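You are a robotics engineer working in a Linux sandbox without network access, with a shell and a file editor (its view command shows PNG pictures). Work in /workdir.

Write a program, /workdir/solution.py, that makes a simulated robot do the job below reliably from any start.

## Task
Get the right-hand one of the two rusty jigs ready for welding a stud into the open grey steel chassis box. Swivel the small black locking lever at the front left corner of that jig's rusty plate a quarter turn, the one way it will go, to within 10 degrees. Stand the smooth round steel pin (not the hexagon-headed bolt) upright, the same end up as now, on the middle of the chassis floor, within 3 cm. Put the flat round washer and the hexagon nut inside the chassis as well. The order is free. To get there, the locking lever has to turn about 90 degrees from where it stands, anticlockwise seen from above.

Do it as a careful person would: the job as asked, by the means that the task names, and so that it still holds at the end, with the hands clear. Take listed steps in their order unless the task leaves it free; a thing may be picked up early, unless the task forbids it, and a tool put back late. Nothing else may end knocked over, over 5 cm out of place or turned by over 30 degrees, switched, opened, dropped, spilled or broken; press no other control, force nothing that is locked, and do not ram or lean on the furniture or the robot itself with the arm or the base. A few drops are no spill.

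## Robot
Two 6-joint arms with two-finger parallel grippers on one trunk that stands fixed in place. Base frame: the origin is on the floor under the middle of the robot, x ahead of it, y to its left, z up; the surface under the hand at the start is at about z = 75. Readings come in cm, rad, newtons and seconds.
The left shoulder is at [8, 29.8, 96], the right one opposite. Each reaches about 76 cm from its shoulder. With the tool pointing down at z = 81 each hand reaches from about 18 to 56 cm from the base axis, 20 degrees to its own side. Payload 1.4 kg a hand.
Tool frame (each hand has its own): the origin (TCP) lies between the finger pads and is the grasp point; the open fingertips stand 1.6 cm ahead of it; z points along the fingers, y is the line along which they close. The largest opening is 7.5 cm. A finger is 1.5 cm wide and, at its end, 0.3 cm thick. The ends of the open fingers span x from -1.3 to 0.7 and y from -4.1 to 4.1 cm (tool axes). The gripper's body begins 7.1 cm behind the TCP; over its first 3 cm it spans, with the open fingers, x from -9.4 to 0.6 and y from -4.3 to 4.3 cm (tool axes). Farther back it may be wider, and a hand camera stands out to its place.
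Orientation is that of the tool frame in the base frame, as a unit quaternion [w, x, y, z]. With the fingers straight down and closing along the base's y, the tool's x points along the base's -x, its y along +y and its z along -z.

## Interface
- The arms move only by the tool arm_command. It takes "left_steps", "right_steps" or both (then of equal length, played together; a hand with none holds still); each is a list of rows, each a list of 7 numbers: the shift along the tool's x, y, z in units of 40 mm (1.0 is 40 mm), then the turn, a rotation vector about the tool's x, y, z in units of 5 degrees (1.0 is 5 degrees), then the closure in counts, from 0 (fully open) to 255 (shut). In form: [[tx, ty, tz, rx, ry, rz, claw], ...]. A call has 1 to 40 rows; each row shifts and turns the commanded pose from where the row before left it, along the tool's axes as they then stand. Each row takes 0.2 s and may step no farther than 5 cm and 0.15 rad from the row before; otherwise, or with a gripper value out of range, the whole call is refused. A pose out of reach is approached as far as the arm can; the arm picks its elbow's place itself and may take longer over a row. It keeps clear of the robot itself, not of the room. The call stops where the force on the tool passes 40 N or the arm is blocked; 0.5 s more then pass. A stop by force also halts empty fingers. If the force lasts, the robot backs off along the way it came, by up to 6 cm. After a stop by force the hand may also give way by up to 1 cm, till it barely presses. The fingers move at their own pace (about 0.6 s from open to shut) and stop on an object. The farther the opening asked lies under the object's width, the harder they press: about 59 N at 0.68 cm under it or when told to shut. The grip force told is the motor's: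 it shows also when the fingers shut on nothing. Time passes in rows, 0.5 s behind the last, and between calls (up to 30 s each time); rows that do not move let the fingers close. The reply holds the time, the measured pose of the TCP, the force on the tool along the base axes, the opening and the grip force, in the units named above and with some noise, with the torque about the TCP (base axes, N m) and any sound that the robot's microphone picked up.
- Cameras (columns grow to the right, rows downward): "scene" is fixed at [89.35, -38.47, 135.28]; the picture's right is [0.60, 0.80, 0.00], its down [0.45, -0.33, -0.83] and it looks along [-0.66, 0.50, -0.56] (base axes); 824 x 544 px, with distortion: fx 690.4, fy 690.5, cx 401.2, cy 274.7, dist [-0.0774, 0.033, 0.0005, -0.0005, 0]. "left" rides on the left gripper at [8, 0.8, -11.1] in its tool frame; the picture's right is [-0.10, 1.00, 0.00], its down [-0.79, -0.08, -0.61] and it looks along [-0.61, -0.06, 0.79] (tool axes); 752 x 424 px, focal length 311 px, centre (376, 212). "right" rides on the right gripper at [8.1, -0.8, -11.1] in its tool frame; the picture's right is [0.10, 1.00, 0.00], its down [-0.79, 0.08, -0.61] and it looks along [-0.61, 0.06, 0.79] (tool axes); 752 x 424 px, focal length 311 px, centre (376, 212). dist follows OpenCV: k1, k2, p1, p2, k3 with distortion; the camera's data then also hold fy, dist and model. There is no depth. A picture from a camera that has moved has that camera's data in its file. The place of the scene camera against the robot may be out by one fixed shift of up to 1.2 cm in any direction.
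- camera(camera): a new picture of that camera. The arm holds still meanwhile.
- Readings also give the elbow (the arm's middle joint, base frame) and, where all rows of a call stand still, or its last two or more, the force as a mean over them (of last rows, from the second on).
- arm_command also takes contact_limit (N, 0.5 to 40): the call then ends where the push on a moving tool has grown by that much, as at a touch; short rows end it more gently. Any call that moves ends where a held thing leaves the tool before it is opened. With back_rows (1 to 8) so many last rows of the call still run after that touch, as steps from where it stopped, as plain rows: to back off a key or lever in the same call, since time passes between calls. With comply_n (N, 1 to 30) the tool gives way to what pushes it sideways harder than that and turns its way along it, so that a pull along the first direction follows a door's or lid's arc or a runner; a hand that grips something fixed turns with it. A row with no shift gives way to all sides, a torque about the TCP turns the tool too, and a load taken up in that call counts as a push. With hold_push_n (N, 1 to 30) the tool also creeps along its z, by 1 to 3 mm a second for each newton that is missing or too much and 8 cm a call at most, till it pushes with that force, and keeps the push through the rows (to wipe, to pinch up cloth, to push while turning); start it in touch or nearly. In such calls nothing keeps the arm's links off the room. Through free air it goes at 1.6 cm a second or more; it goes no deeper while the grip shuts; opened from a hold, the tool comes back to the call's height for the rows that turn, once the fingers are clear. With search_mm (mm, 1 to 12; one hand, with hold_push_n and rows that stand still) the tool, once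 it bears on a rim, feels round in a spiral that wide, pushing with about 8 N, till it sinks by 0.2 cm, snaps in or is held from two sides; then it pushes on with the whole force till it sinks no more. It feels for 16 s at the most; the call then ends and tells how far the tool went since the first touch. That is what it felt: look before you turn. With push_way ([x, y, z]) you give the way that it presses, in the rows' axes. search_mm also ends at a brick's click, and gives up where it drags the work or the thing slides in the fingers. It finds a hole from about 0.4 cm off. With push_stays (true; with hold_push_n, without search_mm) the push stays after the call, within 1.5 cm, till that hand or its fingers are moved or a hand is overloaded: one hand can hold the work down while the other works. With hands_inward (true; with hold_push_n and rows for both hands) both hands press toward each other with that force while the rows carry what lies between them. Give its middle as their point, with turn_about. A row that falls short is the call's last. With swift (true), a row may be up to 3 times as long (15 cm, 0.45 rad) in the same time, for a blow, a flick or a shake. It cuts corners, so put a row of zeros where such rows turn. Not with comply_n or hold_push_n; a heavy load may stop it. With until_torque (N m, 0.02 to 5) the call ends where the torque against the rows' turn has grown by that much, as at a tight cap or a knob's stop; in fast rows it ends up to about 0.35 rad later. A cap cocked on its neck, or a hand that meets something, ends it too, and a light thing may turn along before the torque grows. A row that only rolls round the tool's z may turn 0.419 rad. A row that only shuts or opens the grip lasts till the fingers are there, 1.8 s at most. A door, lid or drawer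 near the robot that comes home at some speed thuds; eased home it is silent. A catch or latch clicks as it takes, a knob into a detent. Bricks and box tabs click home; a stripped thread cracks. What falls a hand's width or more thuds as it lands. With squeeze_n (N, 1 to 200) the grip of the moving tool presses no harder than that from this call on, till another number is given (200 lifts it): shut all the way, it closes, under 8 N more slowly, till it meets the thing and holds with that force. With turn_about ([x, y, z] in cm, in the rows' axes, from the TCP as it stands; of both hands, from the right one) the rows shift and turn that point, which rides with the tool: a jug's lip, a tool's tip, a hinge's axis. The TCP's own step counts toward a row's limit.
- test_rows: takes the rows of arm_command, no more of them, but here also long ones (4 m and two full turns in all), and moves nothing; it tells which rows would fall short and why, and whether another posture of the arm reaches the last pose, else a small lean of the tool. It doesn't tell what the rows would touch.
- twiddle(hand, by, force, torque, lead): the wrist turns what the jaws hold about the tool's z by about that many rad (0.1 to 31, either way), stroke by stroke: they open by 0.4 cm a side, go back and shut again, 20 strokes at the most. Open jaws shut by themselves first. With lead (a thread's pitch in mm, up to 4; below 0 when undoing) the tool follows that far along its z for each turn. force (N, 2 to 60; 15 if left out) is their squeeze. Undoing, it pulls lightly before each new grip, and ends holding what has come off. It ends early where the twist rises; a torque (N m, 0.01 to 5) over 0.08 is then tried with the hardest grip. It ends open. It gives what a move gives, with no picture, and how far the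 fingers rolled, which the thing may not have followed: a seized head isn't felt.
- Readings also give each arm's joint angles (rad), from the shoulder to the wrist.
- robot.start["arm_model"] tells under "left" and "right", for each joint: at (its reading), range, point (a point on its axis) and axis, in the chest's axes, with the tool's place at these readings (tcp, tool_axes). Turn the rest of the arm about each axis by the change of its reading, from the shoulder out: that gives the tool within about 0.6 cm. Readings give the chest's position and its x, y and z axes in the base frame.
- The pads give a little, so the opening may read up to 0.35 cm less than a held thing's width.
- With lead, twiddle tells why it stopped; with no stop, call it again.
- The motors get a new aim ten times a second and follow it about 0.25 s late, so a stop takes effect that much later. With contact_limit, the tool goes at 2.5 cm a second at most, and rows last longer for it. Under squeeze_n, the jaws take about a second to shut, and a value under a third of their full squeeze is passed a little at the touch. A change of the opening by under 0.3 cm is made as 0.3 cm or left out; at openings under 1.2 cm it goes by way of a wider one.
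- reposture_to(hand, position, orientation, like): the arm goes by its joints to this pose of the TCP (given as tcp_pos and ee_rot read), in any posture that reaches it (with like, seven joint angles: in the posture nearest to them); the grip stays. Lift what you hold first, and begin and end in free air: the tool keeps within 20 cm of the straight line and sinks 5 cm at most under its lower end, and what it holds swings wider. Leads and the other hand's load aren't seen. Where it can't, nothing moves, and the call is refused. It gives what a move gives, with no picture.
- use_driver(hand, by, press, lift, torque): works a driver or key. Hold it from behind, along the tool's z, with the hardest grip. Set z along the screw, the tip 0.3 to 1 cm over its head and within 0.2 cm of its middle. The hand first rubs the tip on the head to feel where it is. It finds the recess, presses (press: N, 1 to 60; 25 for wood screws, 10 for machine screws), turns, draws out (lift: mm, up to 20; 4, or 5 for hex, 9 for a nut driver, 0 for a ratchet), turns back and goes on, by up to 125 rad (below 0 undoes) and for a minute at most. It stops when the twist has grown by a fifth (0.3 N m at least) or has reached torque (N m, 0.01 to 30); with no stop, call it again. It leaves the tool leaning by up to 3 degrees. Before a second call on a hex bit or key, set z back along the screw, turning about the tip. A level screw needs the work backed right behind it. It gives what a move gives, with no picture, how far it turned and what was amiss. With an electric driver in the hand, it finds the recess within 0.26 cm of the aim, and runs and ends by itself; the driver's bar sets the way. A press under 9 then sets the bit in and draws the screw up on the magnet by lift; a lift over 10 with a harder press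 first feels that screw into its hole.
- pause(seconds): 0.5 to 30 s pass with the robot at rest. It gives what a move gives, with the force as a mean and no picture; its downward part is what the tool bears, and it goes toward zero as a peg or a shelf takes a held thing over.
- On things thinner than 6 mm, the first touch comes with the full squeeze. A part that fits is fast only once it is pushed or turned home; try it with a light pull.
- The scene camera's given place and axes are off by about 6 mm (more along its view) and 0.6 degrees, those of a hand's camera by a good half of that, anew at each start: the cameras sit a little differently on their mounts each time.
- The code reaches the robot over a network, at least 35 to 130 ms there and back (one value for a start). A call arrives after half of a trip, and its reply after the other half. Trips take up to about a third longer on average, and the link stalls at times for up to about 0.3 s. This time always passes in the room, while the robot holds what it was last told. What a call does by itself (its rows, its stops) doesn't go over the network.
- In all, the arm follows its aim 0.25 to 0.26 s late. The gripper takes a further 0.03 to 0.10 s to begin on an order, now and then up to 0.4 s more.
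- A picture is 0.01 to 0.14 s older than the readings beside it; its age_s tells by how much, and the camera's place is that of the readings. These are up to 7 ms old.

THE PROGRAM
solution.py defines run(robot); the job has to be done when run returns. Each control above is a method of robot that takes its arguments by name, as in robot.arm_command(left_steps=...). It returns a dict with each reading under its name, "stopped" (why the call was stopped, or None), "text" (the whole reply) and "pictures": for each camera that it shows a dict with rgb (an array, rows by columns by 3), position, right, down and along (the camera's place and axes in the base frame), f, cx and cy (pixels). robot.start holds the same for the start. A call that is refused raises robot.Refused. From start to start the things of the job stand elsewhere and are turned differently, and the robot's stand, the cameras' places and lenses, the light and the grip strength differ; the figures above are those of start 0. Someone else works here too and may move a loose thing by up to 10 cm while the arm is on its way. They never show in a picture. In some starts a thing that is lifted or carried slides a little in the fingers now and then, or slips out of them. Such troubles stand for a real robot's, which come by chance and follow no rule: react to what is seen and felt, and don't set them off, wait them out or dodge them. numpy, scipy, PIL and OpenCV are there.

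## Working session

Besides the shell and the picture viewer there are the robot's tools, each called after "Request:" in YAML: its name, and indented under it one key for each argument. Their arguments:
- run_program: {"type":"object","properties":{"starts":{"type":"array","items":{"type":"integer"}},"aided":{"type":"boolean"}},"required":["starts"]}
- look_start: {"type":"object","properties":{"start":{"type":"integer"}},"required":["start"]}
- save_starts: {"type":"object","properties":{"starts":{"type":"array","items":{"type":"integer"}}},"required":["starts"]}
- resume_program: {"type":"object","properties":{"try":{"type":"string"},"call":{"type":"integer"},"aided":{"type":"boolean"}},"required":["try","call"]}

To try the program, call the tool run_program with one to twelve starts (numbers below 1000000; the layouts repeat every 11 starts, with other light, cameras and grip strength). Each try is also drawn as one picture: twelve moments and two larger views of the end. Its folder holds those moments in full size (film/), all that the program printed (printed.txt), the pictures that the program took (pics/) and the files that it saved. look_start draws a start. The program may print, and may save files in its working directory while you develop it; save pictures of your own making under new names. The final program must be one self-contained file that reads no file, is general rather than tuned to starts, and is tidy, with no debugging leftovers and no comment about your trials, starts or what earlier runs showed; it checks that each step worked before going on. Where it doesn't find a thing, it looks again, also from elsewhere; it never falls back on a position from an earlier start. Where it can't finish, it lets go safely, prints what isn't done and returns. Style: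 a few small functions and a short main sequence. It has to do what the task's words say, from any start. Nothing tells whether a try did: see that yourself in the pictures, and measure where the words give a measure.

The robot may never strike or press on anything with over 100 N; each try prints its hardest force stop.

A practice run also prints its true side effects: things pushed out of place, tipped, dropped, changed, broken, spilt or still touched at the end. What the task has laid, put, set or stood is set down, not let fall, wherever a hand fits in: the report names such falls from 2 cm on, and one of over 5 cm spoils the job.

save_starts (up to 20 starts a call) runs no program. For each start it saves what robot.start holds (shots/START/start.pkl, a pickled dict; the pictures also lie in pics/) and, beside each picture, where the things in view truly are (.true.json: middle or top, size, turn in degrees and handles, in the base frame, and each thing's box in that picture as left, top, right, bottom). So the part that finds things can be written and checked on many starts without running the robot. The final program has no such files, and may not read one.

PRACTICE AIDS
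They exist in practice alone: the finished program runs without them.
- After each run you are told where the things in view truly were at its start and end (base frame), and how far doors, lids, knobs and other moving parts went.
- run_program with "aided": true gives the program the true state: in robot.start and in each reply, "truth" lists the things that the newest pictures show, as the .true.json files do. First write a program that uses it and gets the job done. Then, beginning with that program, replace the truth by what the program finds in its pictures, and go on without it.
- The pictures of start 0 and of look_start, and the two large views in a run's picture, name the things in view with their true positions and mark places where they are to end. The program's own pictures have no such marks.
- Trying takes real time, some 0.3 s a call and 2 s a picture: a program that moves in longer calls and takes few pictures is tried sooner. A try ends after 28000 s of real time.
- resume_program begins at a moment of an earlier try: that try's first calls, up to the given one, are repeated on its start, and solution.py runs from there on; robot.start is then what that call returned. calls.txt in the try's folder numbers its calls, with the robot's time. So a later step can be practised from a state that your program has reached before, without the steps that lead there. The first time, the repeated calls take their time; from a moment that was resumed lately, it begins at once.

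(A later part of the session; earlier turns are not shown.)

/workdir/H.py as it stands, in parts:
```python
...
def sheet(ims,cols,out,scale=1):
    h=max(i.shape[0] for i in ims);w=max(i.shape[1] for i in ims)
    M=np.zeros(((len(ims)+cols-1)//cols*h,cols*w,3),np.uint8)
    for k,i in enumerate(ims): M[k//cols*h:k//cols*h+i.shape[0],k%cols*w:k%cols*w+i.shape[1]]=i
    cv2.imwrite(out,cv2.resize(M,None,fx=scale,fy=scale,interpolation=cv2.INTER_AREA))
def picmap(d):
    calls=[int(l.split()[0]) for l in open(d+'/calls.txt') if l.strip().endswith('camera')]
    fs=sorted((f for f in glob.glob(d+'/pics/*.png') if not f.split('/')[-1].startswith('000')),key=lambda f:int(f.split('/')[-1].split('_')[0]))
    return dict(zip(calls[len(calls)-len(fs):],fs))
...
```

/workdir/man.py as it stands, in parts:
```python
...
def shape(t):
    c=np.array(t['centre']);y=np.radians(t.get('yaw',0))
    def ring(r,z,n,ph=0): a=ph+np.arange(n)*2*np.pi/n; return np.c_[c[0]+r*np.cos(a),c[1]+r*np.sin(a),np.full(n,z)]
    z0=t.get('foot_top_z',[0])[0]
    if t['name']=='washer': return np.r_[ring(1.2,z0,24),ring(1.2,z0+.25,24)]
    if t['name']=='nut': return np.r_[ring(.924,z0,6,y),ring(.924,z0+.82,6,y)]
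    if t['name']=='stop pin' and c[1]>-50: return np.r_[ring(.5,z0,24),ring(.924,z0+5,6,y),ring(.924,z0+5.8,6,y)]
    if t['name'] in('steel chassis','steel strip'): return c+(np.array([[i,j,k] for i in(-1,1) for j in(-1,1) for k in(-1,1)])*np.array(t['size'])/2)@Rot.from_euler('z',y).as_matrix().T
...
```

Request:
run_program:
  starts: [0,1,2,3,4,6,7,8,9,10]
  aided: true

```text
start 0: the program ran to its end; ended at 369 s after 179 calls; force stops 0; side effects: none; picture: runs/008_start0/film.png
truly, at the start (base frame, cm): locking lever middle [34.8, 13.1, 82.6], turned to 0.0 degrees (shut 0.0, open 90.0); stop pin middle [29.0, 9.2, 77.9], turned 123.0 degrees; steel chassis middle [49.5, -1.5, 84.6], turned -90.0 degrees; washer middle [28.9, 35.1, 75.1], turned -120.0 degrees; nut middle [26.5, 21.3, 75.4], turned 113.0 degrees; right swing clamp arm middle [47.6, -22.4, 90.5], turned to 0.0 degrees (shut 0.0, open 90.0); right swing clamp rod middle [51.6, -22.4, 87.3], slid to 0.0 (shut 0.0, open 1.2); air tube offcut middle [44.2, -38.8, 75.3], turned -90.0 degrees; start box lead middle [26.5, -31.0, 74.4]; steel strip middle [55.4, -36.7, 75.1], turned -72.0 degrees; red start button middle [51.1, -49.2, 82.8], slid to -0.0 (shut 0.0, open 0.4); left swing clamp arm middle [48.5, 20.0, 91.7], turned to 0.0 degrees (shut 0.0, open 90.0); start button box middle [50.4, -48.5, 78.9], turned -48.0 degrees; left swing clamp rod middle [46.2, 20.0, 87.5], slid to 0.0 (shut 0.0, open 3.0); bolt middle [28.0, -6.2, 75.9], turned -90.0 degrees; foot switch middle [33.6, 54.6, 79.3], turned -90.0 degrees
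truly, at the end (base frame, cm): locking lever middle [34.0, 12.3, 82.6], turned to 89.5 degrees (shut 0.0, open 90.0); stop pin middle [49.8, -1.7, 83.1], turned 145.0 degrees; steel chassis middle [49.5, -1.5, 84.6], turned -90.0 degrees; washer middle [46.8, 9.5, 80.3], turned -77.0 degrees; nut middle [47.2, 5.3, 80.6], turned 179.0 degrees; start box lead middle [26.5, -31.0, 74.4]; right swing clamp arm middle [47.6, -22.4, 90.5], turned to 0.0 degrees (shut 0.0, open 90.0); left swing clamp rod middle [46.2, 20.0, 87.5], slid to 0.0 (shut 0.0, open 3.0); left swing clamp arm middle [48.5, 20.0, 91.7], turned to 0.0 degrees (shut 0.0, open 90.0); bolt middle [28.0, -6.2, 75.9], turned -90.0 degrees; right swing clamp rod middle [51.6, -22.4, 87.3], slid to 0.0 (shut 0.0, open 1.2); foot switch middle [33.6, 54.6, 79.3], turned -90.0 degrees; pedal lead middle [25.6, 38.9, 66.1]; air tube offcut middle [44.2, -38.8, 75.3], turned -90.0 degrees; red start button middle [51.1, -49.2, 82.8], slid to -0.0 (shut 0.0, open 0.4); rear jig near clamp rod middle [52.9, 52.1, 88.3], slid to 0.0 (shut 0.0, open 2.5)
truly, parts that move: locking lever turns from 0 (shut) to 90 (open) degrees: 0 at the start, 0 to 89.5 on the way, 89.5 at the end; right swing clamp arm turns from 0 (shut) to 90 (open) degrees: 0 at the start, 0 to 0 on the way, 0 at the end; right swing clamp rod slides from 0 (shut) to 12 (open) mm: 0 at the start, 0 to 0 on the way, 0 at the end; red start button slides from 0 (shut) to 4 (open) mm: -0 at the start, -0 to -0 on the way, -0 at the end; left swing clamp arm turns from 0 (shut) to 90 (open) degrees: 0 at the start, 0 to 0 on the way, 0 at the end; left swing clamp rod slides from 0 (shut) to 30 (open) mm: 0 at the start, 0 to 0 on the way,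 0 at the end; rear jig near clamp rod slides from 0 (shut) to 25 (open) mm: 0 at the start, 0 to 0 on the way, 0 at the end; rear jig near clamp arm turns from 0 (shut) to 90 (open) degrees: 0 at the start, 0 to 0 on the way, 0 at the end

start 1: the program ran to its end; ended at 467 s after 206 calls; force stops 0; side effects: none; picture: runs/008_start1/film.png
truly, at the start (base frame, cm): locking lever middle [34.8, 8.1, 82.6], turned to 0.0 degrees (shut 0.0, open 90.0); stop pin middle [31.2, -4.1, 77.9], turned 66.0 degrees; steel chassis middle [49.5, -6.5, 84.6], turned -90.0 degrees; washer middle [33.5, 27.6, 75.1], turned 77.0 degrees; nut middle [26.0, -12.8, 75.4], turned -55.0 degrees; start box lead middle [26.5, -36.0, 74.4]; left swing clamp rod middle [46.2, 15.0, 87.5], slid to 0.0 (shut 0.0, open 3.0); bolt middle [28.0, -19.3, 75.9], turned -90.0 degrees; right swing clamp arm middle [47.6, -27.4, 90.5], turned to 0.0 degrees (shut 0.0, open 90.0); left swing clamp arm middle [48.5, 15.0, 91.7], turned to 0.0 degrees (shut 0.0, open 90.0); rear jig near clamp rod middle [52.9, 47.1, 88.3], slid to 0.0 (shut 0.0, open 2.5); right swing clamp rod middle [51.6, -27.4, 87.3], slid to 0.0 (shut 0.0, open 1.2); foot switch middle [33.6, 49.6, 79.3], turned -90.0 degrees; rear jig near clamp arm middle [52.9, 49.4, 92.7], turned to 0.0 degrees (shut 0.0, open 90.0); air tube offcut middle [44.2, -43.8, 75.3], turned -90.0 degrees; pedal lead middle [25.6, 33.9, 66.1]
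truly, at the end (base frame, cm): locking lever middle [34.0, 7.4, 82.6], turned to 86.6 degrees (shut 0.0, open 90.0); stop pin middle [31.2, -4.1, 77.9], turned 66.0 degrees; steel chassis middle [49.5, -6.5, 84.6], turned -90.0 degrees; washer middle [46.8, 0.7, 80.3], turned -17.0 degrees; nut middle [46.9, -13.7, 80.6], turned -118.0 degrees; bolt middle [28.0, -19.3, 75.9], turned -90.0 degrees; left swing clamp rod middle [46.2, 15.0, 87.5], slid to 0.0 (shut 0.0, open 3.0); earth lead middle [25.9, -0.9, 67.6]; left swing clamp arm middle [48.5, 15.0, 91.7], turned to 0.0 degrees (shut 0.0, open 90.0); right swing clamp arm middle [47.6, -27.4, 90.5], turned to 0.0 degrees (shut 0.0, open 90.0); right swing clamp rod middle [51.6, -27.4, 87.3], slid to 0.0 (shut 0.0, open 1.2); foot switch middle [33.6, 49.6, 79.3], turned -90.0 degrees; pedal lead middle [25.6, 33.9, 66.1]; start box lead middle [26.5, -36.0, 74.4]; rear jig near clamp arm middle [52.9, 49.4, 92.7], turned to 0.0 degrees (shut 0.0, open 90.0); rear jig near clamp rod middle [52.9, 47.1, 88.3], slid to 0.0 (shut 0.0, open 2.5)
truly, parts that move: locking lever turns from 0 (shut) to 90 (open) degrees: 0 at the start, 0 to 86.6 on the way, 86.6 at the end; left swing clamp rod slides from 0 (shut) to 30 (open) mm: 0 at the start, 0 to 0 on the way, 0 at the end; right swing clamp arm turns from 0 (shut) to 90 (open) degrees: 0 at the start, 0 to 0 on the way, 0 at the end; left swing clamp arm turns from 0 (shut) to 90 (open) degrees: 0 at the start, 0 to 0 on the way, 0 at the end; rear jig near clamp rod slides from 0 (shut) to 25 (open) mm: 0 at the start, 0 to 0 on the way, 0 at the end; right swing clamp rod slides from 0 (shut) to 12 (open) mm: 0 at the start, 0 to 0 on the way, 0 at the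 end; rear jig near clamp arm turns from 0 (shut) to 90 (open) degrees: 0 at the start, 0 to 0 on the way, 0 at the end; red start button slides from 0 (shut) to 4 (open) mm: -0 at the start, -0 to -0 on the way, -0 at the end
the pin is no longer where it was
the pin is no longer where it was
the pin is no longer where it was
the pin is no longer where it was
Not done: pin

start 2: the program ran to its end; ended at 451 s after 220 calls; force stops 0; side effects: washer was dropped, not set down; washer was let fall 14 cm into its place; picture: runs/008_start2/film.png
truly, at the start (base frame, cm): locking lever middle [34.8, 13.1, 82.6], turned to 0.0 degrees (shut 0.0, open 90.0); stop pin middle [28.5, -8.9, 77.9], turned -62.0 degrees; steel chassis middle [49.5, -1.5, 84.6], turned -90.0 degrees; washer middle [39.1, 31.0, 75.1], turned 103.0 degrees; nut middle [27.4, -2.9, 75.4], turned 147.0 degrees; right swing clamp arm middle [47.6, -22.4, 90.5], turned to 0.0 degrees (shut 0.0, open 90.0); right swing clamp rod middle [51.6, -22.4, 87.3], slid to 0.0 (shut 0.0, open 1.2); air tube offcut middle [44.2, -38.8, 75.3], turned -90.0 degrees; start box lead middle [26.5, -31.0, 74.4]; steel strip middle [55.4, -36.7, 75.1], turned -72.0 degrees; red start button middle [51.1, -49.2, 82.8], slid to -0.0 (shut 0.0, open 0.4); bolt middle [28.0, -15.7, 75.9], turned -90.0 degrees; start button box middle [50.4, -48.5, 78.9], turned -48.0 degrees; left swing clamp arm middle [48.5, 20.0, 91.7], turned to 0.0 degrees (shut 0.0, open 90.0); left swing clamp rod middle [46.2, 20.0, 87.5], slid to 0.0 (shut 0.0, open 3.0); hammer middle [47.8, -72.0, 76.5], turned -105.0 degrees
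truly, at the end (base frame, cm): locking lever middle [34.0, 12.3, 82.6], turned to 90.0 degrees (shut 0.0, open 90.0); stop pin middle [49.6, -1.3, 83.1], turned -36.0 degrees; steel chassis middle [49.5, -1.5, 84.6], turned -90.0 degrees; nut middle [47.3, -8.5, 80.6], turned 63.0 degrees; start box lead middle [26.5, -31.0, 74.4]; bolt middle [28.0, -15.7, 75.9], turned -90.0 degrees; right swing clamp arm middle [47.6, -22.4, 90.5], turned to 0.0 degrees (shut 0.0, open 90.0); left swing clamp rod middle [46.2, 20.0, 87.5], slid to 0.0 (shut 0.0, open 3.0); left swing clamp arm middle [48.5, 20.0, 91.7], turned to 0.0 degrees (shut 0.0, open 90.0); used test coupon middle [31.2, -58.0, 116.1], turned -90.0 degrees; foot switch middle [33.6, 54.6, 79.3], turned -90.0 degrees; right swing clamp rod middle [51.6, -22.4, 87.3], slid to 0.0 (shut 0.0, open 1.2); pedal lead middle [25.6, 38.9, 66.1]; air tube offcut middle [44.2, -38.8, 75.3], turned -90.0 degrees; red start button middle [51.1, -49.2, 82.8], slid to -0.0 (shut 0.0, open 0.4); earth lead middle [25.9, 4.1, 67.6]
truly, parts that move: locking lever turns from 0 (shut) to 90 (open) degrees: 0 at the start, 0 to 90 on the way, 90 at the end; right swing clamp arm turns from 0 (shut) to 90 (open) degrees: 0 at the start, 0 to 0 on the way, 0 at the end; right swing clamp rod slides from 0 (shut) to 12 (open) mm: 0 at the start, 0 to 0 on the way, 0 at the end; red start button slides from 0 (shut) to 4 (open) mm: -0 at the start, -0 to -0 on the way, -0 at the end; left swing clamp arm turns from 0 (shut) to 90 (open) degrees: 0 at the start, 0 to 0 on the way, 0 at the end; left swing clamp rod slides from 0 (shut) to 30 (open) mm: 0 at the start, 0 to 0 on the way, 0 at the end; rear jig near clamp rod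 slides from 0 (shut) to 25 (open) mm: 0 at the start, 0 to 0 on the way, 0 at the end; rear jig near clamp arm turns from 0 (shut) to 90 (open) degrees: 0 at the start, 0 to 0 on the way, 0 at the end
the left arm was stopped: stopped in row 16 (left hand): the held thing left the tool; the commanded pose is now the measured one
neither hand can bring the washer
neither hand can bring the washer
neither hand can bring the washer
Not done: washer

start 3: the program ran to its end; ended at 367 s after 202 calls; force stops 0; side effects: none; picture: runs/008_start3/film.png
truly, at the start (base frame, cm): locking lever middle [34.8, 8.1, 82.6], turned to 0.0 degrees (shut 0.0, open 90.0); stop pin middle [32.1, -5.0, 77.9], turned 115.0 degrees; steel chassis middle [49.5, -6.5, 84.6], turned -90.0 degrees; washer middle [27.1, 23.1, 75.1], turned -127.0 degrees; nut middle [27.5, 10.7, 75.4], turned 34.0 degrees; start box lead middle [26.5, -36.0, 74.4]; right swing clamp arm middle [47.6, -27.4, 90.5], turned to 0.0 degrees (shut 0.0, open 90.0); right swing clamp rod middle [51.6, -27.4, 87.3], slid to 0.0 (shut 0.0, open 1.2); bolt middle [28.0, -11.8, 75.9], turned -90.0 degrees; air tube offcut middle [44.2, -43.8, 75.3], turned -90.0 degrees; left swing clamp arm middle [48.5, 15.0, 91.7], turned to 0.0 degrees (shut 0.0, open 90.0); left swing clamp rod middle [46.2, 15.0, 87.5], slid to 0.0 (shut 0.0, open 3.0); steel strip middle [55.4, -41.7, 75.1], turned -72.0 degrees; red start button middle [51.1, -54.2, 82.8], slid to -0.0 (shut 0.0, open 0.4); start button box middle [50.4, -53.5, 78.9], turned -48.0 degrees; earth lead middle [25.9, -0.9, 67.6]
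truly, at the end (base frame, cm): locking lever middle [34.0, 7.3, 82.6], turned to 90.0 degrees (shut 0.0, open 90.0); stop pin middle [49.9, -6.3, 83.1], turned 147.0 degrees; steel chassis middle [49.5, -6.5, 84.6], turned -90.0 degrees; washer middle [46.9, 4.5, 80.3], turned -126.0 degrees; nut middle [47.2, 0.5, 80.6], turned 118.0 degrees; start box lead middle [26.5, -36.0, 74.4]; right swing clamp arm middle [47.6, -27.4, 90.5], turned to 0.0 degrees (shut 0.0, open 90.0); bolt middle [28.0, -11.8, 75.9], turned -90.0 degrees; foot switch middle [33.6, 49.6, 79.3], turned -90.0 degrees; left swing clamp rod middle [46.2, 15.0, 87.5], slid to 0.0 (shut 0.0, open 3.0); left swing clamp arm middle [48.5, 15.0, 91.7], turned to 0.0 degrees (shut 0.0, open 90.0); right swing clamp rod middle [51.6, -27.4, 87.3], slid to 0.0 (shut 0.0, open 1.2); pedal lead middle [25.6, 33.9, 66.1]; air tube offcut middle [44.2, -43.8, 75.3], turned -90.0 degrees; rear jig near clamp arm middle [52.9, 49.4, 92.7], turned to 0.0 degrees (shut 0.0, open 90.0); rear jig near clamp rod middle [52.9, 47.1, 88.3], slid to 0.0 (shut 0.0, open 2.5)
truly, parts that move: locking lever turns from 0 (shut) to 90 (open) degrees: 0 at the start, 0 to 90 on the way, 90 at the end; right swing clamp arm turns from 0 (shut) to 90 (open) degrees: 0 at the start, 0 to 0 on the way, 0 at the end; right swing clamp rod slides from 0 (shut) to 12 (open) mm: 0 at the start, 0 to 0 on the way, 0 at the end; left swing clamp arm turns from 0 (shut) to 90 (open) degrees: 0 at the start, 0 to 0 on the way, 0 at the end; left swing clamp rod slides from 0 (shut) to 30 (open) mm: 0 at the start, 0 to 0 on the way, 0 at the end; red start button slides from 0 (shut) to 4 (open) mm: -0 at the start, -0 to -0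 on the way, -0 at the end; rear jig near clamp arm turns from 0 (shut) to 90 (open) degrees: 0 at the start, 0 to 0 on the way, 0 at the end; rear jig near clamp rod slides from 0 (shut) to 25 (open) mm: 0 at the start, 0 to 0 on the way, 0 at the end

start 4: the program ran to its end; ended at 366 s after 195 calls; force stops 0; side effects: none; picture: runs/008_start4/film.png
truly, at the start (base frame, cm): locking lever middle [34.8, 8.1, 82.6], turned to 0.0 degrees (shut 0.0, open 90.0); stop pin middle [31.5, -17.1, 77.9], turned -53.0 degrees; steel chassis middle [49.5, -6.5, 84.6], turned -90.0 degrees; washer middle [29.3, 18.9, 75.1], turned -90.0 degrees; nut middle [25.2, 14.7, 75.4], turned 57.0 degrees; start box lead middle [26.5, -36.0, 74.4]; left swing clamp rod middle [46.2, 15.0, 87.5], slid to 0.0 (shut 0.0, open 3.0); right swing clamp arm middle [47.6, -27.4, 90.5], turned to 0.0 degrees (shut 0.0, open 90.0); left swing clamp arm middle [48.5, 15.0, 91.7], turned to 0.0 degrees (shut 0.0, open 90.0); bolt middle [28.0, -14.5, 75.9], turned -90.0 degrees; right swing clamp rod middle [51.6, -27.4, 87.3], slid to 0.0 (shut 0.0, open 1.2); rear jig near clamp rod middle [52.9, 47.1, 88.3], slid to 0.0 (shut 0.0, open 2.5); foot switch middle [33.6, 49.6, 79.3], turned -90.0 degrees; air tube offcut middle [44.2, -43.8, 75.3], turned -90.0 degrees; rear jig near clamp arm middle [52.9, 49.4, 92.7], turned to 0.0 degrees (shut 0.0, open 90.0); pedal lead middle [25.6, 33.9, 66.1]
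truly, at the end (base frame, cm): locking lever middle [34.0, 7.3, 82.6], turned to 89.9 degrees (shut 0.0, open 90.0); stop pin middle [49.8, -6.1, 83.1], turned -31.0 degrees; steel chassis middle [49.5, -6.5, 84.6], turned -90.0 degrees; washer middle [47.0, 4.6, 80.3], turned -115.0 degrees; nut middle [47.5, 0.7, 80.6], turned 119.0 degrees; start box lead middle [26.5, -36.0, 74.4]; right swing clamp arm middle [47.6, -27.4, 90.5], turned to 0.0 degrees (shut 0.0, open 90.0); bolt middle [28.0, -14.5, 75.9], turned -90.0 degrees; foot switch middle [33.6, 49.6, 79.3], turned -90.0 degrees; left swing clamp rod middle [46.2, 15.0, 87.5], slid to 0.0 (shut 0.0, open 3.0); left swing clamp arm middle [48.5, 15.0, 91.7], turned to 0.0 degrees (shut 0.0, open 90.0); pedal lead middle [25.6, 33.9, 66.1]; right swing clamp rod middle [51.6, -27.4, 87.3], slid to 0.0 (shut 0.0, open 1.2); air tube offcut middle [44.2, -43.8, 75.3], turned -90.0 degrees; used test coupon middle [31.2, -63.0, 116.1], turned -90.0 degrees; red start button middle [51.1, -54.2, 82.8], slid to -0.0 (shut 0.0, open 0.4)
truly, parts that move: locking lever turns from 0 (shut) to 90 (open) degrees: 0 at the start, 0 to 89.9 on the way, 89.9 at the end; left swing clamp rod slides from 0 (shut) to 30 (open) mm: 0 at the start, 0 to 0 on the way, 0 at the end; right swing clamp arm turns from 0 (shut) to 90 (open) degrees: 0 at the start, 0 to 0 on the way, 0 at the end; left swing clamp arm turns from 0 (shut) to 90 (open) degrees: 0 at the start, 0 to 0 on the way, 0 at the end; right swing clamp rod slides from 0 (shut) to 12 (open) mm: 0 at the start, 0 to 0 on the way, 0 at the end; rear jig near clamp rod slides from 0 (shut) to 25 (open) mm: 0 at the start, 0 to 0 on the way, 0 at the end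; rear jig near clamp arm turns from 0 (shut) to 90 (open) degrees: 0 at the start, 0 to 0 on the way, 0 at the end; red start button slides from 0 (shut) to 4 (open) mm: -0 at the start, -0 to -0 on the way, -0 at the end

start 6: the program ran to its end; ended at 368 s after 199 calls; force stops 0; side effects: none; picture: runs/008_start6/film.png
truly, at the start (base frame, cm): locking lever middle [34.8, 13.1, 82.6], turned to 0.0 degrees (shut 0.0, open 90.0); stop pin middle [28.0, 14.7, 77.9], turned 160.0 degrees; steel chassis middle [49.5, -1.5, 84.6], turned -90.0 degrees; washer middle [25.7, 28.7, 75.1], turned 54.0 degrees; nut middle [27.1, 19.8, 75.4], turned 113.0 degrees; right swing clamp arm middle [47.6, -22.4, 90.5], turned to 0.0 degrees (shut 0.0, open 90.0); right swing clamp rod middle [51.6, -22.4, 87.3], slid to 0.0 (shut 0.0, open 1.2); air tube offcut middle [44.2, -38.8, 75.3], turned -90.0 degrees; start box lead middle [26.5, -31.0, 74.4]; steel strip middle [55.4, -36.7, 75.1], turned -72.0 degrees; red start button middle [51.1, -49.2, 82.8], slid to -0.0 (shut 0.0, open 0.4); left swing clamp arm middle [48.5, 20.0, 91.7], turned to 0.0 degrees (shut 0.0, open 90.0); left swing clamp rod middle [46.2, 20.0, 87.5], slid to 0.0 (shut 0.0, open 3.0); start button box middle [50.4, -48.5, 78.9], turned -48.0 degrees; bolt middle [28.0, 1.0, 75.9], turned -90.0 degrees; hammer middle [47.8, -72.0, 76.5], turned -105.0 degrees
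truly, at the end (base frame, cm): locking lever middle [34.0, 12.3, 82.6], turned to 90.0 degrees (shut 0.0, open 90.0); stop pin middle [49.9, -1.8, 83.1], turned -156.0 degrees; steel chassis middle [49.5, -1.5, 84.6], turned -90.0 degrees; washer middle [46.7, 9.6, 80.3], turned 68.0 degrees; nut middle [46.8, 5.3, 80.6], turned 58.0 degrees; start box lead middle [26.5, -31.0, 74.4]; right swing clamp arm middle [47.6, -22.4, 90.5], turned to 0.0 degrees (shut 0.0, open 90.0); left swing clamp rod middle [46.2, 20.0, 87.5], slid to 0.0 (shut 0.0, open 3.0); left swing clamp arm middle [48.5, 20.0, 91.7], turned to 0.0 degrees (shut 0.0, open 90.0); foot switch middle [33.6, 54.6, 79.3], turned -90.0 degrees; right swing clamp rod middle [51.6, -22.4, 87.3], slid to 0.0 (shut 0.0, open 1.2); pedal lead middle [25.6, 38.9, 66.1]; air tube offcut middle [44.2, -38.8, 75.3], turned -90.0 degrees; bolt middle [28.0, 1.0, 75.9], turned -90.0 degrees; red start button middle [51.1, -49.2, 82.8], slid to -0.0 (shut 0.0, open 0.4); rear jig near clamp rod middle [52.9, 52.1, 88.3], slid to 0.0 (shut 0.0, open 2.5)
truly, parts that move: locking lever turns from 0 (shut) to 90 (open) degrees: 0 at the start, 0 to 90 on the way, 90 at the end; right swing clamp arm turns from 0 (shut) to 90 (open) degrees: 0 at the start, 0 to 0 on the way, 0 at the end; right swing clamp rod slides from 0 (shut) to 12 (open) mm: 0 at the start, 0 to 0 on the way, 0 at the end; red start button slides from 0 (shut) to 4 (open) mm: -0 at the start, -0 to -0 on the way, -0 at the end; left swing clamp arm turns from 0 (shut) to 90 (open) degrees: 0 at the start, 0 to 0 on the way, 0 at the end; left swing clamp rod slides from 0 (shut) to 30 (open) mm: 0 at the start, 0 to 0 on the way, 0 at the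 end; rear jig near clamp rod slides from 0 (shut) to 25 (open) mm: 0 at the start, 0 to 0 on the way, 0 at the end; rear jig near clamp arm turns from 0 (shut) to 90 (open) degrees: 0 at the start, 0 to 0 on the way, 0 at the end

start 7: the program ran to its end; ended at 477 s after 214 calls; force stops 0; side effects: none; picture: runs/008_start7/film.png
truly, at the start (base frame, cm): locking lever middle [34.8, 8.1, 82.6], turned to 0.0 degrees (shut 0.0, open 90.0); stop pin middle [32.6, -11.9, 77.9], turned 155.0 degrees; steel chassis middle [53.1, -4.8, 84.6], turned -72.0 degrees; washer middle [26.5, 25.2, 75.1], turned 120.0 degrees; nut middle [29.5, 5.0, 75.4], turned -33.0 degrees; start box lead middle [26.5, -36.0, 74.4]; right swing clamp arm middle [47.6, -27.4, 90.5], turned to 0.0 degrees (shut 0.0, open 90.0); right swing clamp rod middle [51.6, -27.4, 87.3], slid to 0.0 (shut 0.0, open 1.2); bolt middle [28.0, -13.2, 75.9], turned -90.0 degrees; air tube offcut middle [44.2, -43.8, 75.3], turned -90.0 degrees; left swing clamp arm middle [48.5, 15.0, 91.7], turned to 0.0 degrees (shut 0.0, open 90.0); left swing clamp rod middle [46.2, 15.0, 87.5], slid to 0.0 (shut 0.0, open 3.0); steel strip middle [55.4, -41.7, 75.1], turned -72.0 degrees; red start button middle [51.1, -54.2, 82.8], slid to -0.0 (shut 0.0, open 0.4); start button box middle [50.4, -53.5, 78.9], turned -48.0 degrees; earth lead middle [25.9, -0.9, 67.6]
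truly, at the end (base frame, cm): locking lever middle [34.0, 7.4, 82.6], turned to 85.3 degrees (shut 0.0, open 90.0); stop pin middle [32.6, -11.9, 77.9], turned 155.0 degrees; steel chassis middle [53.1, -4.8, 84.6], turned -72.0 degrees; washer middle [48.4, 1.3, 80.3], turned -178.0 degrees; nut middle [52.9, -12.5, 80.6], turned -164.0 degrees; bolt middle [28.0, -13.2, 75.9], turned -90.0 degrees; right swing clamp arm middle [47.6, -27.4, 90.5], turned to 0.0 degrees (shut 0.0, open 90.0); right swing clamp rod middle [51.6, -27.4, 87.3], slid to 0.0 (shut 0.0, open 1.2); earth lead middle [25.9, -0.9, 67.6]; left swing clamp rod middle [46.2, 15.0, 87.5], slid to 0.0 (shut 0.0, open 3.0); start box lead middle [26.5, -36.0, 74.4]; left swing clamp arm middle [48.5, 15.0, 91.7], turned to 0.0 degrees (shut 0.0, open 90.0); foot switch middle [33.6, 49.6, 79.3], turned -90.0 degrees; pedal lead middle [25.6, 33.9, 66.1]; air tube offcut middle [44.2, -43.8, 75.3], turned -90.0 degrees; steel strip middle [55.4, -41.7, 75.1], turned -72.0 degrees
truly, parts that move: locking lever turns from 0 (shut) to 90 (open) degrees: 0 at the start, 0 to 85.3 on the way, 85.3 at the end; right swing clamp arm turns from 0 (shut) to 90 (open) degrees: 0 at the start, 0 to 0 on the way, 0 at the end; right swing clamp rod slides from 0 (shut) to 12 (open) mm: 0 at the start, 0 to 0 on the way, 0 at the end; left swing clamp arm turns from 0 (shut) to 90 (open) degrees: 0 at the start, 0 to 0 on the way, 0 at the end; left swing clamp rod slides from 0 (shut) to 30 (open) mm: 0 at the start, 0 to 0 on the way, 0 at the end; red start button slides from 0 (shut) to 4 (open) mm: -0 at the start, -0 to -0 on the way, -0 at the end; rear jig near clamp rod slides from 0 (shut) to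 25 (open) mm: 0 at the start, 0 to 0 on the way, 0 at the end; rear jig near clamp arm turns from 0 (shut) to 90 (open) degrees: 0 at the start, 0 to 0 on the way, 0 at the end
the pin is no longer where it was
the pin is no longer where it was
the pin is no longer where it was
the pin is no longer where it was
Not done: pin

start 8: the program ran to its end; ended at 483 s after 225 calls; force stops 0; side effects: none; picture: runs/008_start8/film.png
truly, at the start (base frame, cm): locking lever middle [34.8, 13.1, 82.6], turned to 0.0 degrees (shut 0.0, open 90.0); stop pin middle [29.5, 19.5, 77.9], turned 22.0 degrees; steel chassis middle [49.5, -1.5, 84.6], turned -90.0 degrees; washer middle [37.8, 33.7, 75.1], turned 135.0 degrees; nut middle [25.7, 23.9, 75.4], turned 82.0 degrees; right swing clamp arm middle [47.6, -22.4, 90.5], turned to 0.0 degrees (shut 0.0, open 90.0); right swing clamp rod middle [51.6, -22.4, 87.3], slid to 0.0 (shut 0.0, open 1.2); air tube offcut middle [44.2, -38.8, 75.3], turned -90.0 degrees; start box lead middle [26.5, -31.0, 74.4]; steel strip middle [55.4, -36.7, 75.1], turned -72.0 degrees; red start button middle [51.1, -49.2, 82.8], slid to -0.0 (shut 0.0, open 0.4); start button box middle [50.4, -48.5, 78.9], turned -48.0 degrees; left swing clamp arm middle [48.5, 20.0, 91.7], turned to 0.0 degrees (shut 0.0, open 90.0); left swing clamp rod middle [46.2, 20.0, 87.5], slid to 0.0 (shut 0.0, open 3.0); bolt middle [28.0, -2.9, 75.9], turned -90.0 degrees; foot switch middle [33.6, 54.6, 79.3], turned -90.0 degrees
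truly, at the end (base frame, cm): locking lever middle [34.0, 12.3, 82.6], turned to 90.0 degrees (shut 0.0, open 90.0); stop pin middle [50.0, -1.6, 83.1], turned 27.0 degrees; steel chassis middle [49.5, -1.5, 84.6], turned -90.0 degrees; washer middle [46.9, 9.7, 80.3], turned 122.0 degrees; nut middle [46.7, 5.9, 80.6], turned -1.0 degrees; start box lead middle [26.5, -31.0, 74.4]; left swing clamp rod middle [46.2, 20.0, 87.5], slid to 0.0 (shut 0.0, open 3.0); right swing clamp arm middle [47.6, -22.4, 90.5], turned to 0.0 degrees (shut 0.0, open 90.0); left swing clamp arm middle [48.5, 20.0, 91.7], turned to 0.0 degrees (shut 0.0, open 90.0); right swing clamp rod middle [51.6, -22.4, 87.3], slid to 0.0 (shut 0.0, open 1.2); pedal lead middle [25.6, 38.9, 66.1]; foot switch middle [33.6, 54.6, 79.3], turned -90.0 degrees; air tube offcut middle [44.2, -38.8, 75.3], turned -90.0 degrees; bolt middle [28.0, -2.9, 75.9], turned -90.0 degrees; red start button middle [51.1, -49.2, 82.8], slid to -0.0 (shut 0.0, open 0.4); earth lead middle [25.9, 4.1, 67.6]
truly, parts that move: locking lever turns from 0 (shut) to 90 (open) degrees: 0 at the start, 0 to 90 on the way, 90 at the end; right swing clamp arm turns from 0 (shut) to 90 (open) degrees: 0 at the start, 0 to 0 on the way, 0 at the end; right swing clamp rod slides from 0 (shut) to 12 (open) mm: 0 at the start, 0 to 0 on the way, 0 at the end; red start button slides from 0 (shut) to 4 (open) mm: -0 at the start, -0 to -0 on the way, -0 at the end; left swing clamp arm turns from 0 (shut) to 90 (open) degrees: 0 at the start, 0 to 0 on the way, 0 at the end; left swing clamp rod slides from 0 (shut) to 30 (open) mm: 0 at the start, 0 to 0 on the way, 0 at the end; rear jig near clamp rod slides from 0 (shut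) to 25 (open) mm: 0 at the start, 0 to 0 on the way, 0 at the end; rear jig near clamp arm turns from 0 (shut) to 90 (open) degrees: 0 at the start, 0 to 0 on the way, 0 at the end
the pin is no longer where it was
the pin is no longer where it was

start 9: the program ran to its end; ended at 310 s after 108 calls; force stops 0; side effects: none; picture: runs/008_start9/film.png
truly, at the start (base frame, cm): locking lever middle [29.8, 3.1, 82.6], turned to 0.0 degrees (shut 0.0, open 90.0); stop pin middle [20.3, -13.8, 77.9], turned 94.0 degrees; steel chassis middle [44.5, -11.5, 84.6], turned -90.0 degrees; washer middle [32.5, 25.1, 75.1], turned 140.0 degrees; nut middle [24.8, 12.0, 75.4], turned -18.0 degrees; right swing clamp arm middle [42.6, -32.4, 90.5], turned to 0.1 degrees (shut 0.0, open 90.0); right swing clamp rod middle [46.6, -32.4, 87.3], slid to 0.0 (shut 0.0, open 1.2); rear jig near clamp rod middle [47.9, 42.1, 88.3], slid to 0.0 (shut 0.0, open 2.5); rear jig near clamp arm middle [47.9, 44.4, 92.7], turned to 0.0 degrees (shut 0.0, open 90.0); left swing clamp arm middle [43.5, 10.0, 91.7], turned to 0.0 degrees (shut 0.0, open 90.0); left swing clamp rod middle [41.2, 10.0, 87.5], slid to 0.0 (shut 0.0, open 3.0); foot switch middle [28.6, 44.6, 79.3], turned -90.0 degrees; bolt middle [23.0, -19.4, 75.9], turned -90.0 degrees; air tube offcut middle [39.2, -48.8, 75.3], turned -90.0 degrees; start box lead middle [21.5, -41.0, 74.4]; steel strip middle [50.4, -46.7, 75.1], turned -72.0 degrees
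truly, at the end (base frame, cm): locking lever middle [29.8, 3.1, 82.6], turned to 0.0 degrees (shut 0.0, open 90.0); stop pin middle [20.3, -13.8, 77.9], turned 94.0 degrees; steel chassis middle [44.5, -11.5, 84.6], turned -90.0 degrees; washer middle [32.5, 25.1, 75.1], turned 140.0 degrees; nut middle [22.9, 19.5, 75.4], turned -28.0 degrees; pedal lead middle [20.6, 28.9, 66.1]; left swing clamp rod middle [41.2, 10.0, 87.5], slid to 0.0 (shut 0.0, open 3.0); right swing clamp arm middle [42.6, -32.4, 90.5], turned to 0.1 degrees (shut 0.0, open 90.0); foot switch middle [28.6, 44.6, 79.3], turned -90.0 degrees; left swing clamp arm middle [43.5, 10.0, 91.7], turned to 0.0 degrees (shut 0.0, open 90.0); bolt middle [23.0, -19.4, 75.9], turned -90.0 degrees; start box lead middle [21.5, -41.0, 74.4]; earth lead middle [20.9, -5.9, 67.6]; right swing clamp rod middle [46.6, -32.4, 87.3], slid to 0.0 (shut 0.0, open 1.2); rear jig near clamp rod middle [47.9, 42.1, 88.3], slid to 0.0 (shut 0.0, open 2.5); rear jig near clamp arm middle [47.9, 44.4, 92.7], turned to 0.0 degrees (shut 0.0, open 90.0)
truly, parts that move: locking lever turns from 0 (shut) to 90 (open) degrees: 0 at the start, 0 to 0 on the way, 0 at the end; right swing clamp arm turns from 0 (shut) to 90 (open) degrees: 0.1 at the start, 0.1 to 0.1 on the way, 0.1 at the end; right swing clamp rod slides from 0 (shut) to 12 (open) mm: 0 at the start, 0 to 0 on the way, 0 at the end; rear jig near clamp rod slides from 0 (shut) to 25 (open) mm: 0 at the start, 0 to 0 on the way, 0 at the end; rear jig near clamp arm turns from 0 (shut) to 90 (open) degrees: 0 at the start, 0 to 0 on the way, 0 at the end; left swing clamp arm turns from 0 (shut) to 90 (open) degrees: 0 at the start, 0 to 0 on the way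, 0 at the end; left swing clamp rod slides from 0 (shut) to 30 (open) mm: 0 at the start, 0 to 0 on the way, 0 at the end; red start button slides from 0 (shut) to 4 (open) mm: -0 at the start, -0 to -0 on the way, -0 at the end
the right arm was stopped: out of reach
the right arm was stopped: out of reach
the left arm was stopped: out of reach
the left arm was stopped: out of reach
Not done: pin, nut, washer, lever

start 10: the program ran to its end; ended at 514 s after 230 calls; force stops 0; side effects: none; picture: runs/008_start10/film.png
truly, at the start (base frame, cm): locking lever middle [29.8, 8.1, 82.6], turned to 0.0 degrees (shut 0.0, open 90.0); stop pin middle [24.4, 3.7, 77.9], turned 47.0 degrees; steel chassis middle [44.5, -6.5, 84.6], turned -90.0 degrees; washer middle [24.5, 29.1, 75.1], turned -157.0 degrees; nut middle [22.8, 14.9, 75.4], turned -169.0 degrees; right swing clamp arm middle [42.6, -27.4, 90.5], turned to 0.0 degrees (shut 0.0, open 90.0); right swing clamp rod middle [46.6, -27.4, 87.3], slid to 0.0 (shut 0.0, open 1.2); start box lead middle [21.5, -36.0, 74.4]; air tube offcut middle [39.2, -43.8, 75.3], turned -90.0 degrees; left swing clamp arm middle [43.5, 15.0, 91.7], turned to 0.0 degrees (shut 0.0, open 90.0); left swing clamp rod middle [41.2, 15.0, 87.5], slid to 0.0 (shut 0.0, open 3.0); steel strip middle [50.4, -41.7, 75.1], turned -72.0 degrees; bolt middle [23.0, -6.6, 75.9], turned -90.0 degrees; red start button middle [46.1, -54.2, 82.8], slid to -0.0 (shut 0.0, open 0.4); start button box middle [45.4, -53.5, 78.9], turned -48.0 degrees; earth lead middle [20.9, -0.9, 67.6]
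truly, at the end (base frame, cm): locking lever middle [29.0, 7.4, 82.6], turned to 84.8 degrees (shut 0.0, open 90.0); stop pin middle [44.9, -6.5, 83.1], turned -29.0 degrees; steel chassis middle [44.5, -6.5, 84.6], turned -90.0 degrees; washer middle [41.9, 0.5, 80.3], turned -109.0 degrees; nut middle [25.2, 6.3, 75.4], turned -157.0 degrees; bolt middle [23.0, -6.6, 75.9], turned -90.0 degrees; left swing clamp rod middle [41.2, 15.0, 87.5], slid to 0.0 (shut 0.0, open 3.0); left swing clamp arm middle [43.5, 15.0, 91.7], turned to 0.0 degrees (shut 0.0, open 90.0); earth lead middle [20.9, -0.9, 67.6]; right swing clamp arm middle [42.6, -27.4, 90.5], turned to 0.0 degrees (shut 0.0, open 90.0); start box lead middle [21.5, -36.0, 74.4]; right swing clamp rod middle [46.6, -27.4, 87.3], slid to 0.0 (shut 0.0, open 1.2); air tube offcut middle [39.2, -43.8, 75.3], turned -90.0 degrees; pedal lead middle [20.6, 33.9, 66.1]; red start button middle [46.1, -54.2, 82.8], slid to -0.0 (shut 0.0, open 0.4); steel strip middle [50.4, -41.7, 75.1], turned -72.0 degrees
truly, parts that move: locking lever turns from 0 (shut) to 90 (open) degrees: 0 at the start, 0 to 84.8 on the way, 84.8 at the end; right swing clamp arm turns from 0 (shut) to 90 (open) degrees: 0 at the start, 0 to 0 on the way, 0 at the end; right swing clamp rod slides from 0 (shut) to 12 (open) mm: 0 at the start, 0 to 0 on the way, 0 at the end; left swing clamp arm turns from 0 (shut) to 90 (open) degrees: 0 at the start, 0 to 0 on the way, 0 at the end; left swing clamp rod slides from 0 (shut) to 30 (open) mm: 0 at the start, 0 to 0 on the way, 0 at the end; red start button slides from 0 (shut) to 4 (open) mm: -0 at the start, -0 to -0 on the way, -0 at the end; rear jig near clamp rod slides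 from 0 (shut) to 25 (open) mm: 0 at the start, 0 to 0 on the way, 0 at the end; rear jig near clamp arm turns from 0 (shut) to 90 (open) degrees: 0 at the start, 0 to 0 on the way, 0 at the end
the left arm was stopped: out of reach
the left arm was stopped: out of reach
the nut is no longer where it was
the nut is no longer where it was
Not done: nut, lever
```

```bash
cd /workdir; for n in 1 7 8 9 10; do echo START $n; grep -v -e "TRUTH" -e "stance.*80.25" runs/008_start$n/log.txt | grep -B5 PRINT | cut -c1-130 | sed -n '1,6p;15,20p'; done; echo; grep -e "TRUTH washer" -e "find washer" -e STOP runs/008_start2/log.txt; grep "TRUTH nut" runs/008_start{9,10}/log.txt
```

```text
START 1
 23 stance right pin [31.05 -4.41 75.    1.17] -2.76 [65.59 35.  ]
 25   steer [30.83 -4.9  91.53] off [-0.02  0.06 -0.  ] [-0.1  0.1  0.1] F [-1.3  0.3  1.6]
 26 align [ 0.02  0.09 -0.21] 0.36
 26 look right tcp [30.83 -4.75 91.32] shift [-0.17 -0.25 -0.09] twist [1.96 0.22 0.93]
 26 find pin [31.25 -3.93 74.52  1.17] 0.17 
 26 PRINT the pin is no longer where it was
177 stance right pin [30.59 -4.32 75.07  0.1 ] -2.62 [66.22 35.  ]
179   steer [30.38 -4.81 91.61] off [-0.03  0.01 -0.06] [-0.   0.4  0.2] F [ 0.2 -0.5  1.7]
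180 align [ 0.02  0.01 -0.06] 0.35
180 look right tcp [30.36 -4.79 91.49] shift [-0.63 -0.07 -0.12] twist [2.08 0.26 0.97]
180 find pin [30.81 -3.88 74.6   0.09] 0.24 
180 PRINT the pin is no longer where it was
START 7
 23 stance right pin [ 32.51 -11.77  75.12   0.68] -3.07 [-0.46 30.  ]
 25   steer [ 32.   -11.76  91.7 ] off [0.13 0.12 0.22] [ 0.7 -0.4 -0.1] F [-0.5 -0.3  2. ]
 26 align [-0.13  0.1  -0.15] 0.45
 26 look right tcp [ 31.99 -11.54  91.77] shift [-0.03  0.07 -0.19] twist [-0.33 -0.52 -1.96]
 26 find pin [ 33.74 -11.67  74.74   0.67] 0.25 
 26 PRINT the pin is no longer where it was
185 stance right pin [ 32.64 -11.13  75.06   0.69] -3.23 [ 0.33 30.  ]
187   steer [ 32.13 -11.13  91.64] off [0.17 0.15 0.28] [ 0.3 -0.5 -0.3] F [-0.8  0.8  1.2]
188 align [-0.03 -0.33 -0.15] 0.43
188 look right tcp [ 32.27 -11.31  91.77] shift [-0.02  0.77 -0.18] twist [-0.48 -0.62 -2.09]
188 find pin [ 33.58 -11.07  74.95   0.61] 0.23 
188 PRINT the pin is no longer where it was
START 8
 23 stance right pin [29.5  19.54 74.92  0.45] -1.81 [84.61 20.  ]
 25   steer [29.53 20.02 91.55] off [ 0.09 -0.13  0.13] [ 0.1 -0.5 -0.5] F [0.6 0.8 1.4]
 26 align [ 0.02 -0.33  0.2 ] 0.38
 26 look left tcp [29.65 19.56 91.89] shift [-0.08  0.14 -0.02] twist [ 0.21 -0.95 -0.31]
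 26 find pin [29.54 19.83 75.47  0.38] 0.44 
 26 PRINT the pin is no longer where it was
START 9
 23 stance right pin [ 20.29 -13.92  74.98   0.58] -1.11 [33.43  5.  ]
 25   steer [ 20.   -14.11  91.75] off [0.12 0.2  0.1 ] [ 0.1 -0.3 -0.1] F [0.2 0.4 1.4]
 26 align [ 0.03 -0.17  0.14] 0.42
 26 look right tcp [ 20.15 -14.08  91.99] shift [-0.09 -0.22 -0.02] twist [-1.51  1.34  2.92]
 26 find pin [ 20.12 -13.98  75.52   0.58] 0.81 
 27 PRINT the right arm was stopped: out of reach
 77 stance right nut [25.02 11.71 75.05  0.76] -3.1 [90.5  0. ]
 79   steer [25.34 11.99 87.6 ] off [-0.06 -0.05  0.19] [-0.3 -0.4 -0.4] F [0.1 0.1 1.9]
 80 align [ 0.24 -0.14  0.38] 0.21
 80 look left tcp [25.53 11.79 88.16] shift [ 0.9  -0.3   0.18] twist [-0.02  1.77  4.86]
 80 find nut [25.19 12.17 75.68  0.63] 0.86 
 81 PRINT the left arm was stopped: out of reach
START 10
 48 stance right nut [22.87 14.89 74.99  0.2 ] -1.27 [69.4  0. ]
 50   steer [22.89 15.04 87.59] off [ 0.08 -0.06 -0.02] [-0.1 -0.2 -0.2] F [0.2 0.1 2.7]
 51 align [-0.11  0.    0.01] 0.2
 51 look left tcp [22.86 14.98 87.58] shift [ 0.25  0.48 -0.13] twist [0.24 1.47 0.22]
 51 find nut [22.85 15.   75.35  0.17] 0.79 
 52 PRINT the left arm was stopped: out of reach
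179 stance right nut [25.46  6.57 74.94  0.43] -5.03 [146.98   5.  ]
181   steer [25.68  6.75 87.52] off [-0.09  0.02 -0.11] [ 0.1  0.  -0.5] F [-0.3 -0.2  1.3]
182 align [0.21 0.03 0.04] 0.22
182 look left tcp [25.8   6.8  87.44] shift [ 0.52  0.77 -0.2 ] twist [ 1.34  1.08 -0.04]
182 find nut [25.45  6.54 75.08  0.46] 0.43 
182 PRINT the nut is no longer where it was

  8 TRUTH washer {'centre': [39.1, 31.0, 75.1], 'size': [2.4, 2.4, 0.3], 'yaw': 103.0, 'tilt': 0, 'foot_top_z': [75.0, 75.3]}
 23 find washer [39.15 31.15 75.03  0.5 ] 0.87 [0.86 0.73 0.66 0.36 0.88 0.01 0.7 ]
 99 find washer [39.27 30.68 75.08  0.56] 1.01 
101 find washer [39.23 30.55 75.21  0.91] 0.63 
111 find washer [39.22 30.67 75.05  0.68] 0.59 
114 STOPPED stopped in row 16 (left hand): the held thing left the tool; the commanded pose is now the measured one
122 TRUTH washer {'centre': [41.9, 19.4, 80.1], 'size': [2.4, 2.4, 0.3], 'yaw': -102.0, 'tilt': 0, 'foot_top_z': [80.0, 80.3]}
137 find washer [41.63 19.7  79.94  0.86] 0.78 [0.79 0.77 0.46 0.04 0.03 0.01 0.64]
160 find washer [41.55 19.79 79.98  0.88] 0.76 [0.02 0.82 0.03 0.03 0.03 0.01 0.7 ]
220 find washer [41.57 19.92 79.9   1.44] 0.73 [0.58 0.78 0.34 0.01 0.03 0.01 0.68]
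runs/008_start9/log.txt:  8 TRUTH nut {'centre': [24.8, 12.0, 75.4], 'size': [1.9, 1.6, 0.8], 'yaw': -18.0, 'tilt': 0, 'foot_top_z': [75.0, 75.8]}
runs/008_start9/log.txt: 89 TRUTH nut {'centre': [22.9, 19.5, 75.4], 'size': [1.9, 1.6, 0.8], 'yaw': -28.0, 'tilt': 0, 'foot_top_z': [75.0, 75.8]}
runs/008_start10/log.txt:  8 TRUTH nut {'centre': [22.8, 14.9, 75.4], 'size': [1.9, 1.6, 0.8], 'yaw': -169.0, 'tilt': 0, 'foot_top_z': [75.0, 75.8]}
runs/008_start10/log.txt: 60 TRUTH nut {'centre': [25.2, 6.3, 75.4], 'size': [1.9, 1.6, 0.8], 'yaw': -157.0, 'tilt': 0, 'foot_top_z': [75.0, 75.8]}
```

```bash
cd /workdir && cat > fl.py <<'E'
from H import *
ims=[]
for n in sys.argv[1:]:
    if '/' in n: d=n;M=picmap(d);continue
    im=cv2.imread(M[int(n)]);cv2.putText(im,d.split('/')[1]+' '+n,(4,14),0,.5,(0,255,255));ims.append(im if im.shape[0]>500 else im[:300])
sheet(ims,min(2,len(ims)),'v/m.png')
E
python3 fl.py runs/008_start1 26 runs/008_start7 26 runs/008_start8 26 runs/008_start10 182; for n in 0 2 3 4 6 8 10; do echo S$n; grep -e "grip 0.0" -e "grip 2.[24]" -e "TRUTH stop pin" -e "TRUTH nut" runs/008_start$n/log.txt | sed "s/'size.*'yaw'/yaw/;s/, 'foot.*//" | tail -n +3 | head -7 | tr '\n' '|' | tr -s ' '; echo; done
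```

```text
S0
 35 grip 0.0 -> 1.57 35.2 [27.97 9.7 80.74]| 38 TRUTH stop pin {'centre': [42.3, 3.2, 96.8], yaw: 144.0, 'tilt': 1| 47 grip 2.2 -> 2.18 0.0 [48.65 -1.39 86. ]| 53 TRUTH stop pin {'centre': [49.8, -1.7, 83.1], yaw: 145.0, 'tilt': 0| 73 grip 0.0 -> 1.54 28.5 [25.59 21.75 76.71]| 76 TRUTH nut {'centre': [39.7, 10.2, 94.4], yaw: 149.0, 'tilt': 2| 89 grip 2.4 -> 2.44 0.0 [46.29 5.21 81.98]|
S2
 35 grip 0.0 -> 1.58 36.2 [28.07 -8.3 80.76]| 38 TRUTH stop pin {'centre': [42.7, 3.8, 96.6], yaw: -36.0, 'tilt': 1| 48 grip 2.2 -> 2.19 0.0 [49.01 -0.86 85.95]| 54 TRUTH stop pin {'centre': [49.6, -1.3, 83.1], yaw: -36.0, 'tilt': 0| 82 grip 0.0 -> 1.55 29.7 [27.06 -3.13 76.4 ]| 85 TRUTH nut {'centre': [39.3, -12.0, 94.4], yaw: 89.0, 'tilt': 2| 94 grip 2.4 -> 2.43 0.1 [46.66 -8.19 82.17]|
S3
 37 grip 0.0 -> 1.6 33.3 [31.59 -5.08 80.64]| 40 TRUTH stop pin {'centre': [41.7, -10.4, 97.2], yaw: 147.0, 'tilt': 2| 52 grip 2.2 -> 2.18 0.1 [49.19 -6.74 86.07]| 58 TRUTH stop pin {'centre': [49.9, -6.3, 83.1], yaw: 147.0, 'tilt': 0| 82 grip 0.0 -> 1.55 26.9 [27.56 10.63 76.5 ]| 85 TRUTH nut {'centre': [39.9, 5.4, 94.7], yaw: 82.0, 'tilt': 7| 96 grip 2.4 -> 2.37 0.0 [46.71 0.24 81.97]|
S4
 35 grip 0.0 -> 1.56 34.4 [ 30.78 -16.82 80.84]| 38 TRUTH stop pin {'centre': [42.2, -10.3, 96.8], yaw: -32.0, 'tilt': 2| 49 grip 2.2 -> 2.17 0.0 [49.15 -6.09 86.26]| 55 TRUTH stop pin {'centre': [49.8, -6.1, 83.1], yaw: -31.0, 'tilt': 0| 77 grip 0.0 -> 1.56 25.5 [24.89 15.54 76.53]| 80 TRUTH nut {'centre': [39.6, 5.1, 94.6], yaw: 84.0, 'tilt': 1| 91 grip 2.4 -> 2.43 0.0 [46.68 0.81 82.21]|
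S6
 36 grip 0.0 -> 1.59 34.3 [27.85 15.08 80.59]| 39 TRUTH stop pin {'centre': [42.4, 3.3, 97.1], yaw: -156.0, 'tilt': 2| 48 grip 2.2 -> 2.16 0.2 [49.26 -1.56 86.2 ]| 54 TRUTH stop pin {'centre': [49.9, -1.8, 83.1], yaw: -156.0, 'tilt': 0| 77 TRUTH nut {'centre': [27.0, 19.9, 75.4], yaw: 113.0, 'tilt': 0| 78 grip 0.0 -> 1.56 27.0 [26.83 19.52 76.62]| 81 TRUTH nut {'centre': [39.6, 10.0, 94.3], yaw: 29.0, 'tilt': 4|
S8
 98 TRUTH nut {'centre': [25.6, 23.9, 75.4], yaw: 82.0, 'tilt': 0| 99 grip 0.0 -> 1.57 31.8 [25.46 24.33 76.36]|102 TRUTH nut {'centre': [39.4, 10.0, 94.4], yaw: -28.0, 'tilt': 1|112 grip 2.4 -> 2.36 0.1 [46.24 5.93 81.96]|117 TRUTH nut {'centre': [46.7, 5.9, 80.6], yaw: -1.0, 'tilt': 0|129 grip 0.0 -> 2.27 22.1 [37.54 33.71 76.43]|190 grip 0.0 -> 1.58 39.3 [28.6 20.37 81.2 ]|
S10
 34 grip 0.0 -> 1.57 38.4 [24.63 2.99 81.19]| 37 TRUTH stop pin {'centre': [36.8, -9.9, 96.3], yaw: -28.0, 'tilt': 2| 45 grip 2.2 -> 2.16 0.1 [44.41 -6.82 86.57]| 51 TRUTH stop pin {'centre': [44.9, -6.5, 83.1], yaw: -29.0, 'tilt': 0| 60 TRUTH nut {'centre': [25.2, 6.3, 75.4], yaw: -157.0, 'tilt': 0|129 grip 0.0 -> 2.3 23.6 [24.75 29.15 76.33]|
```

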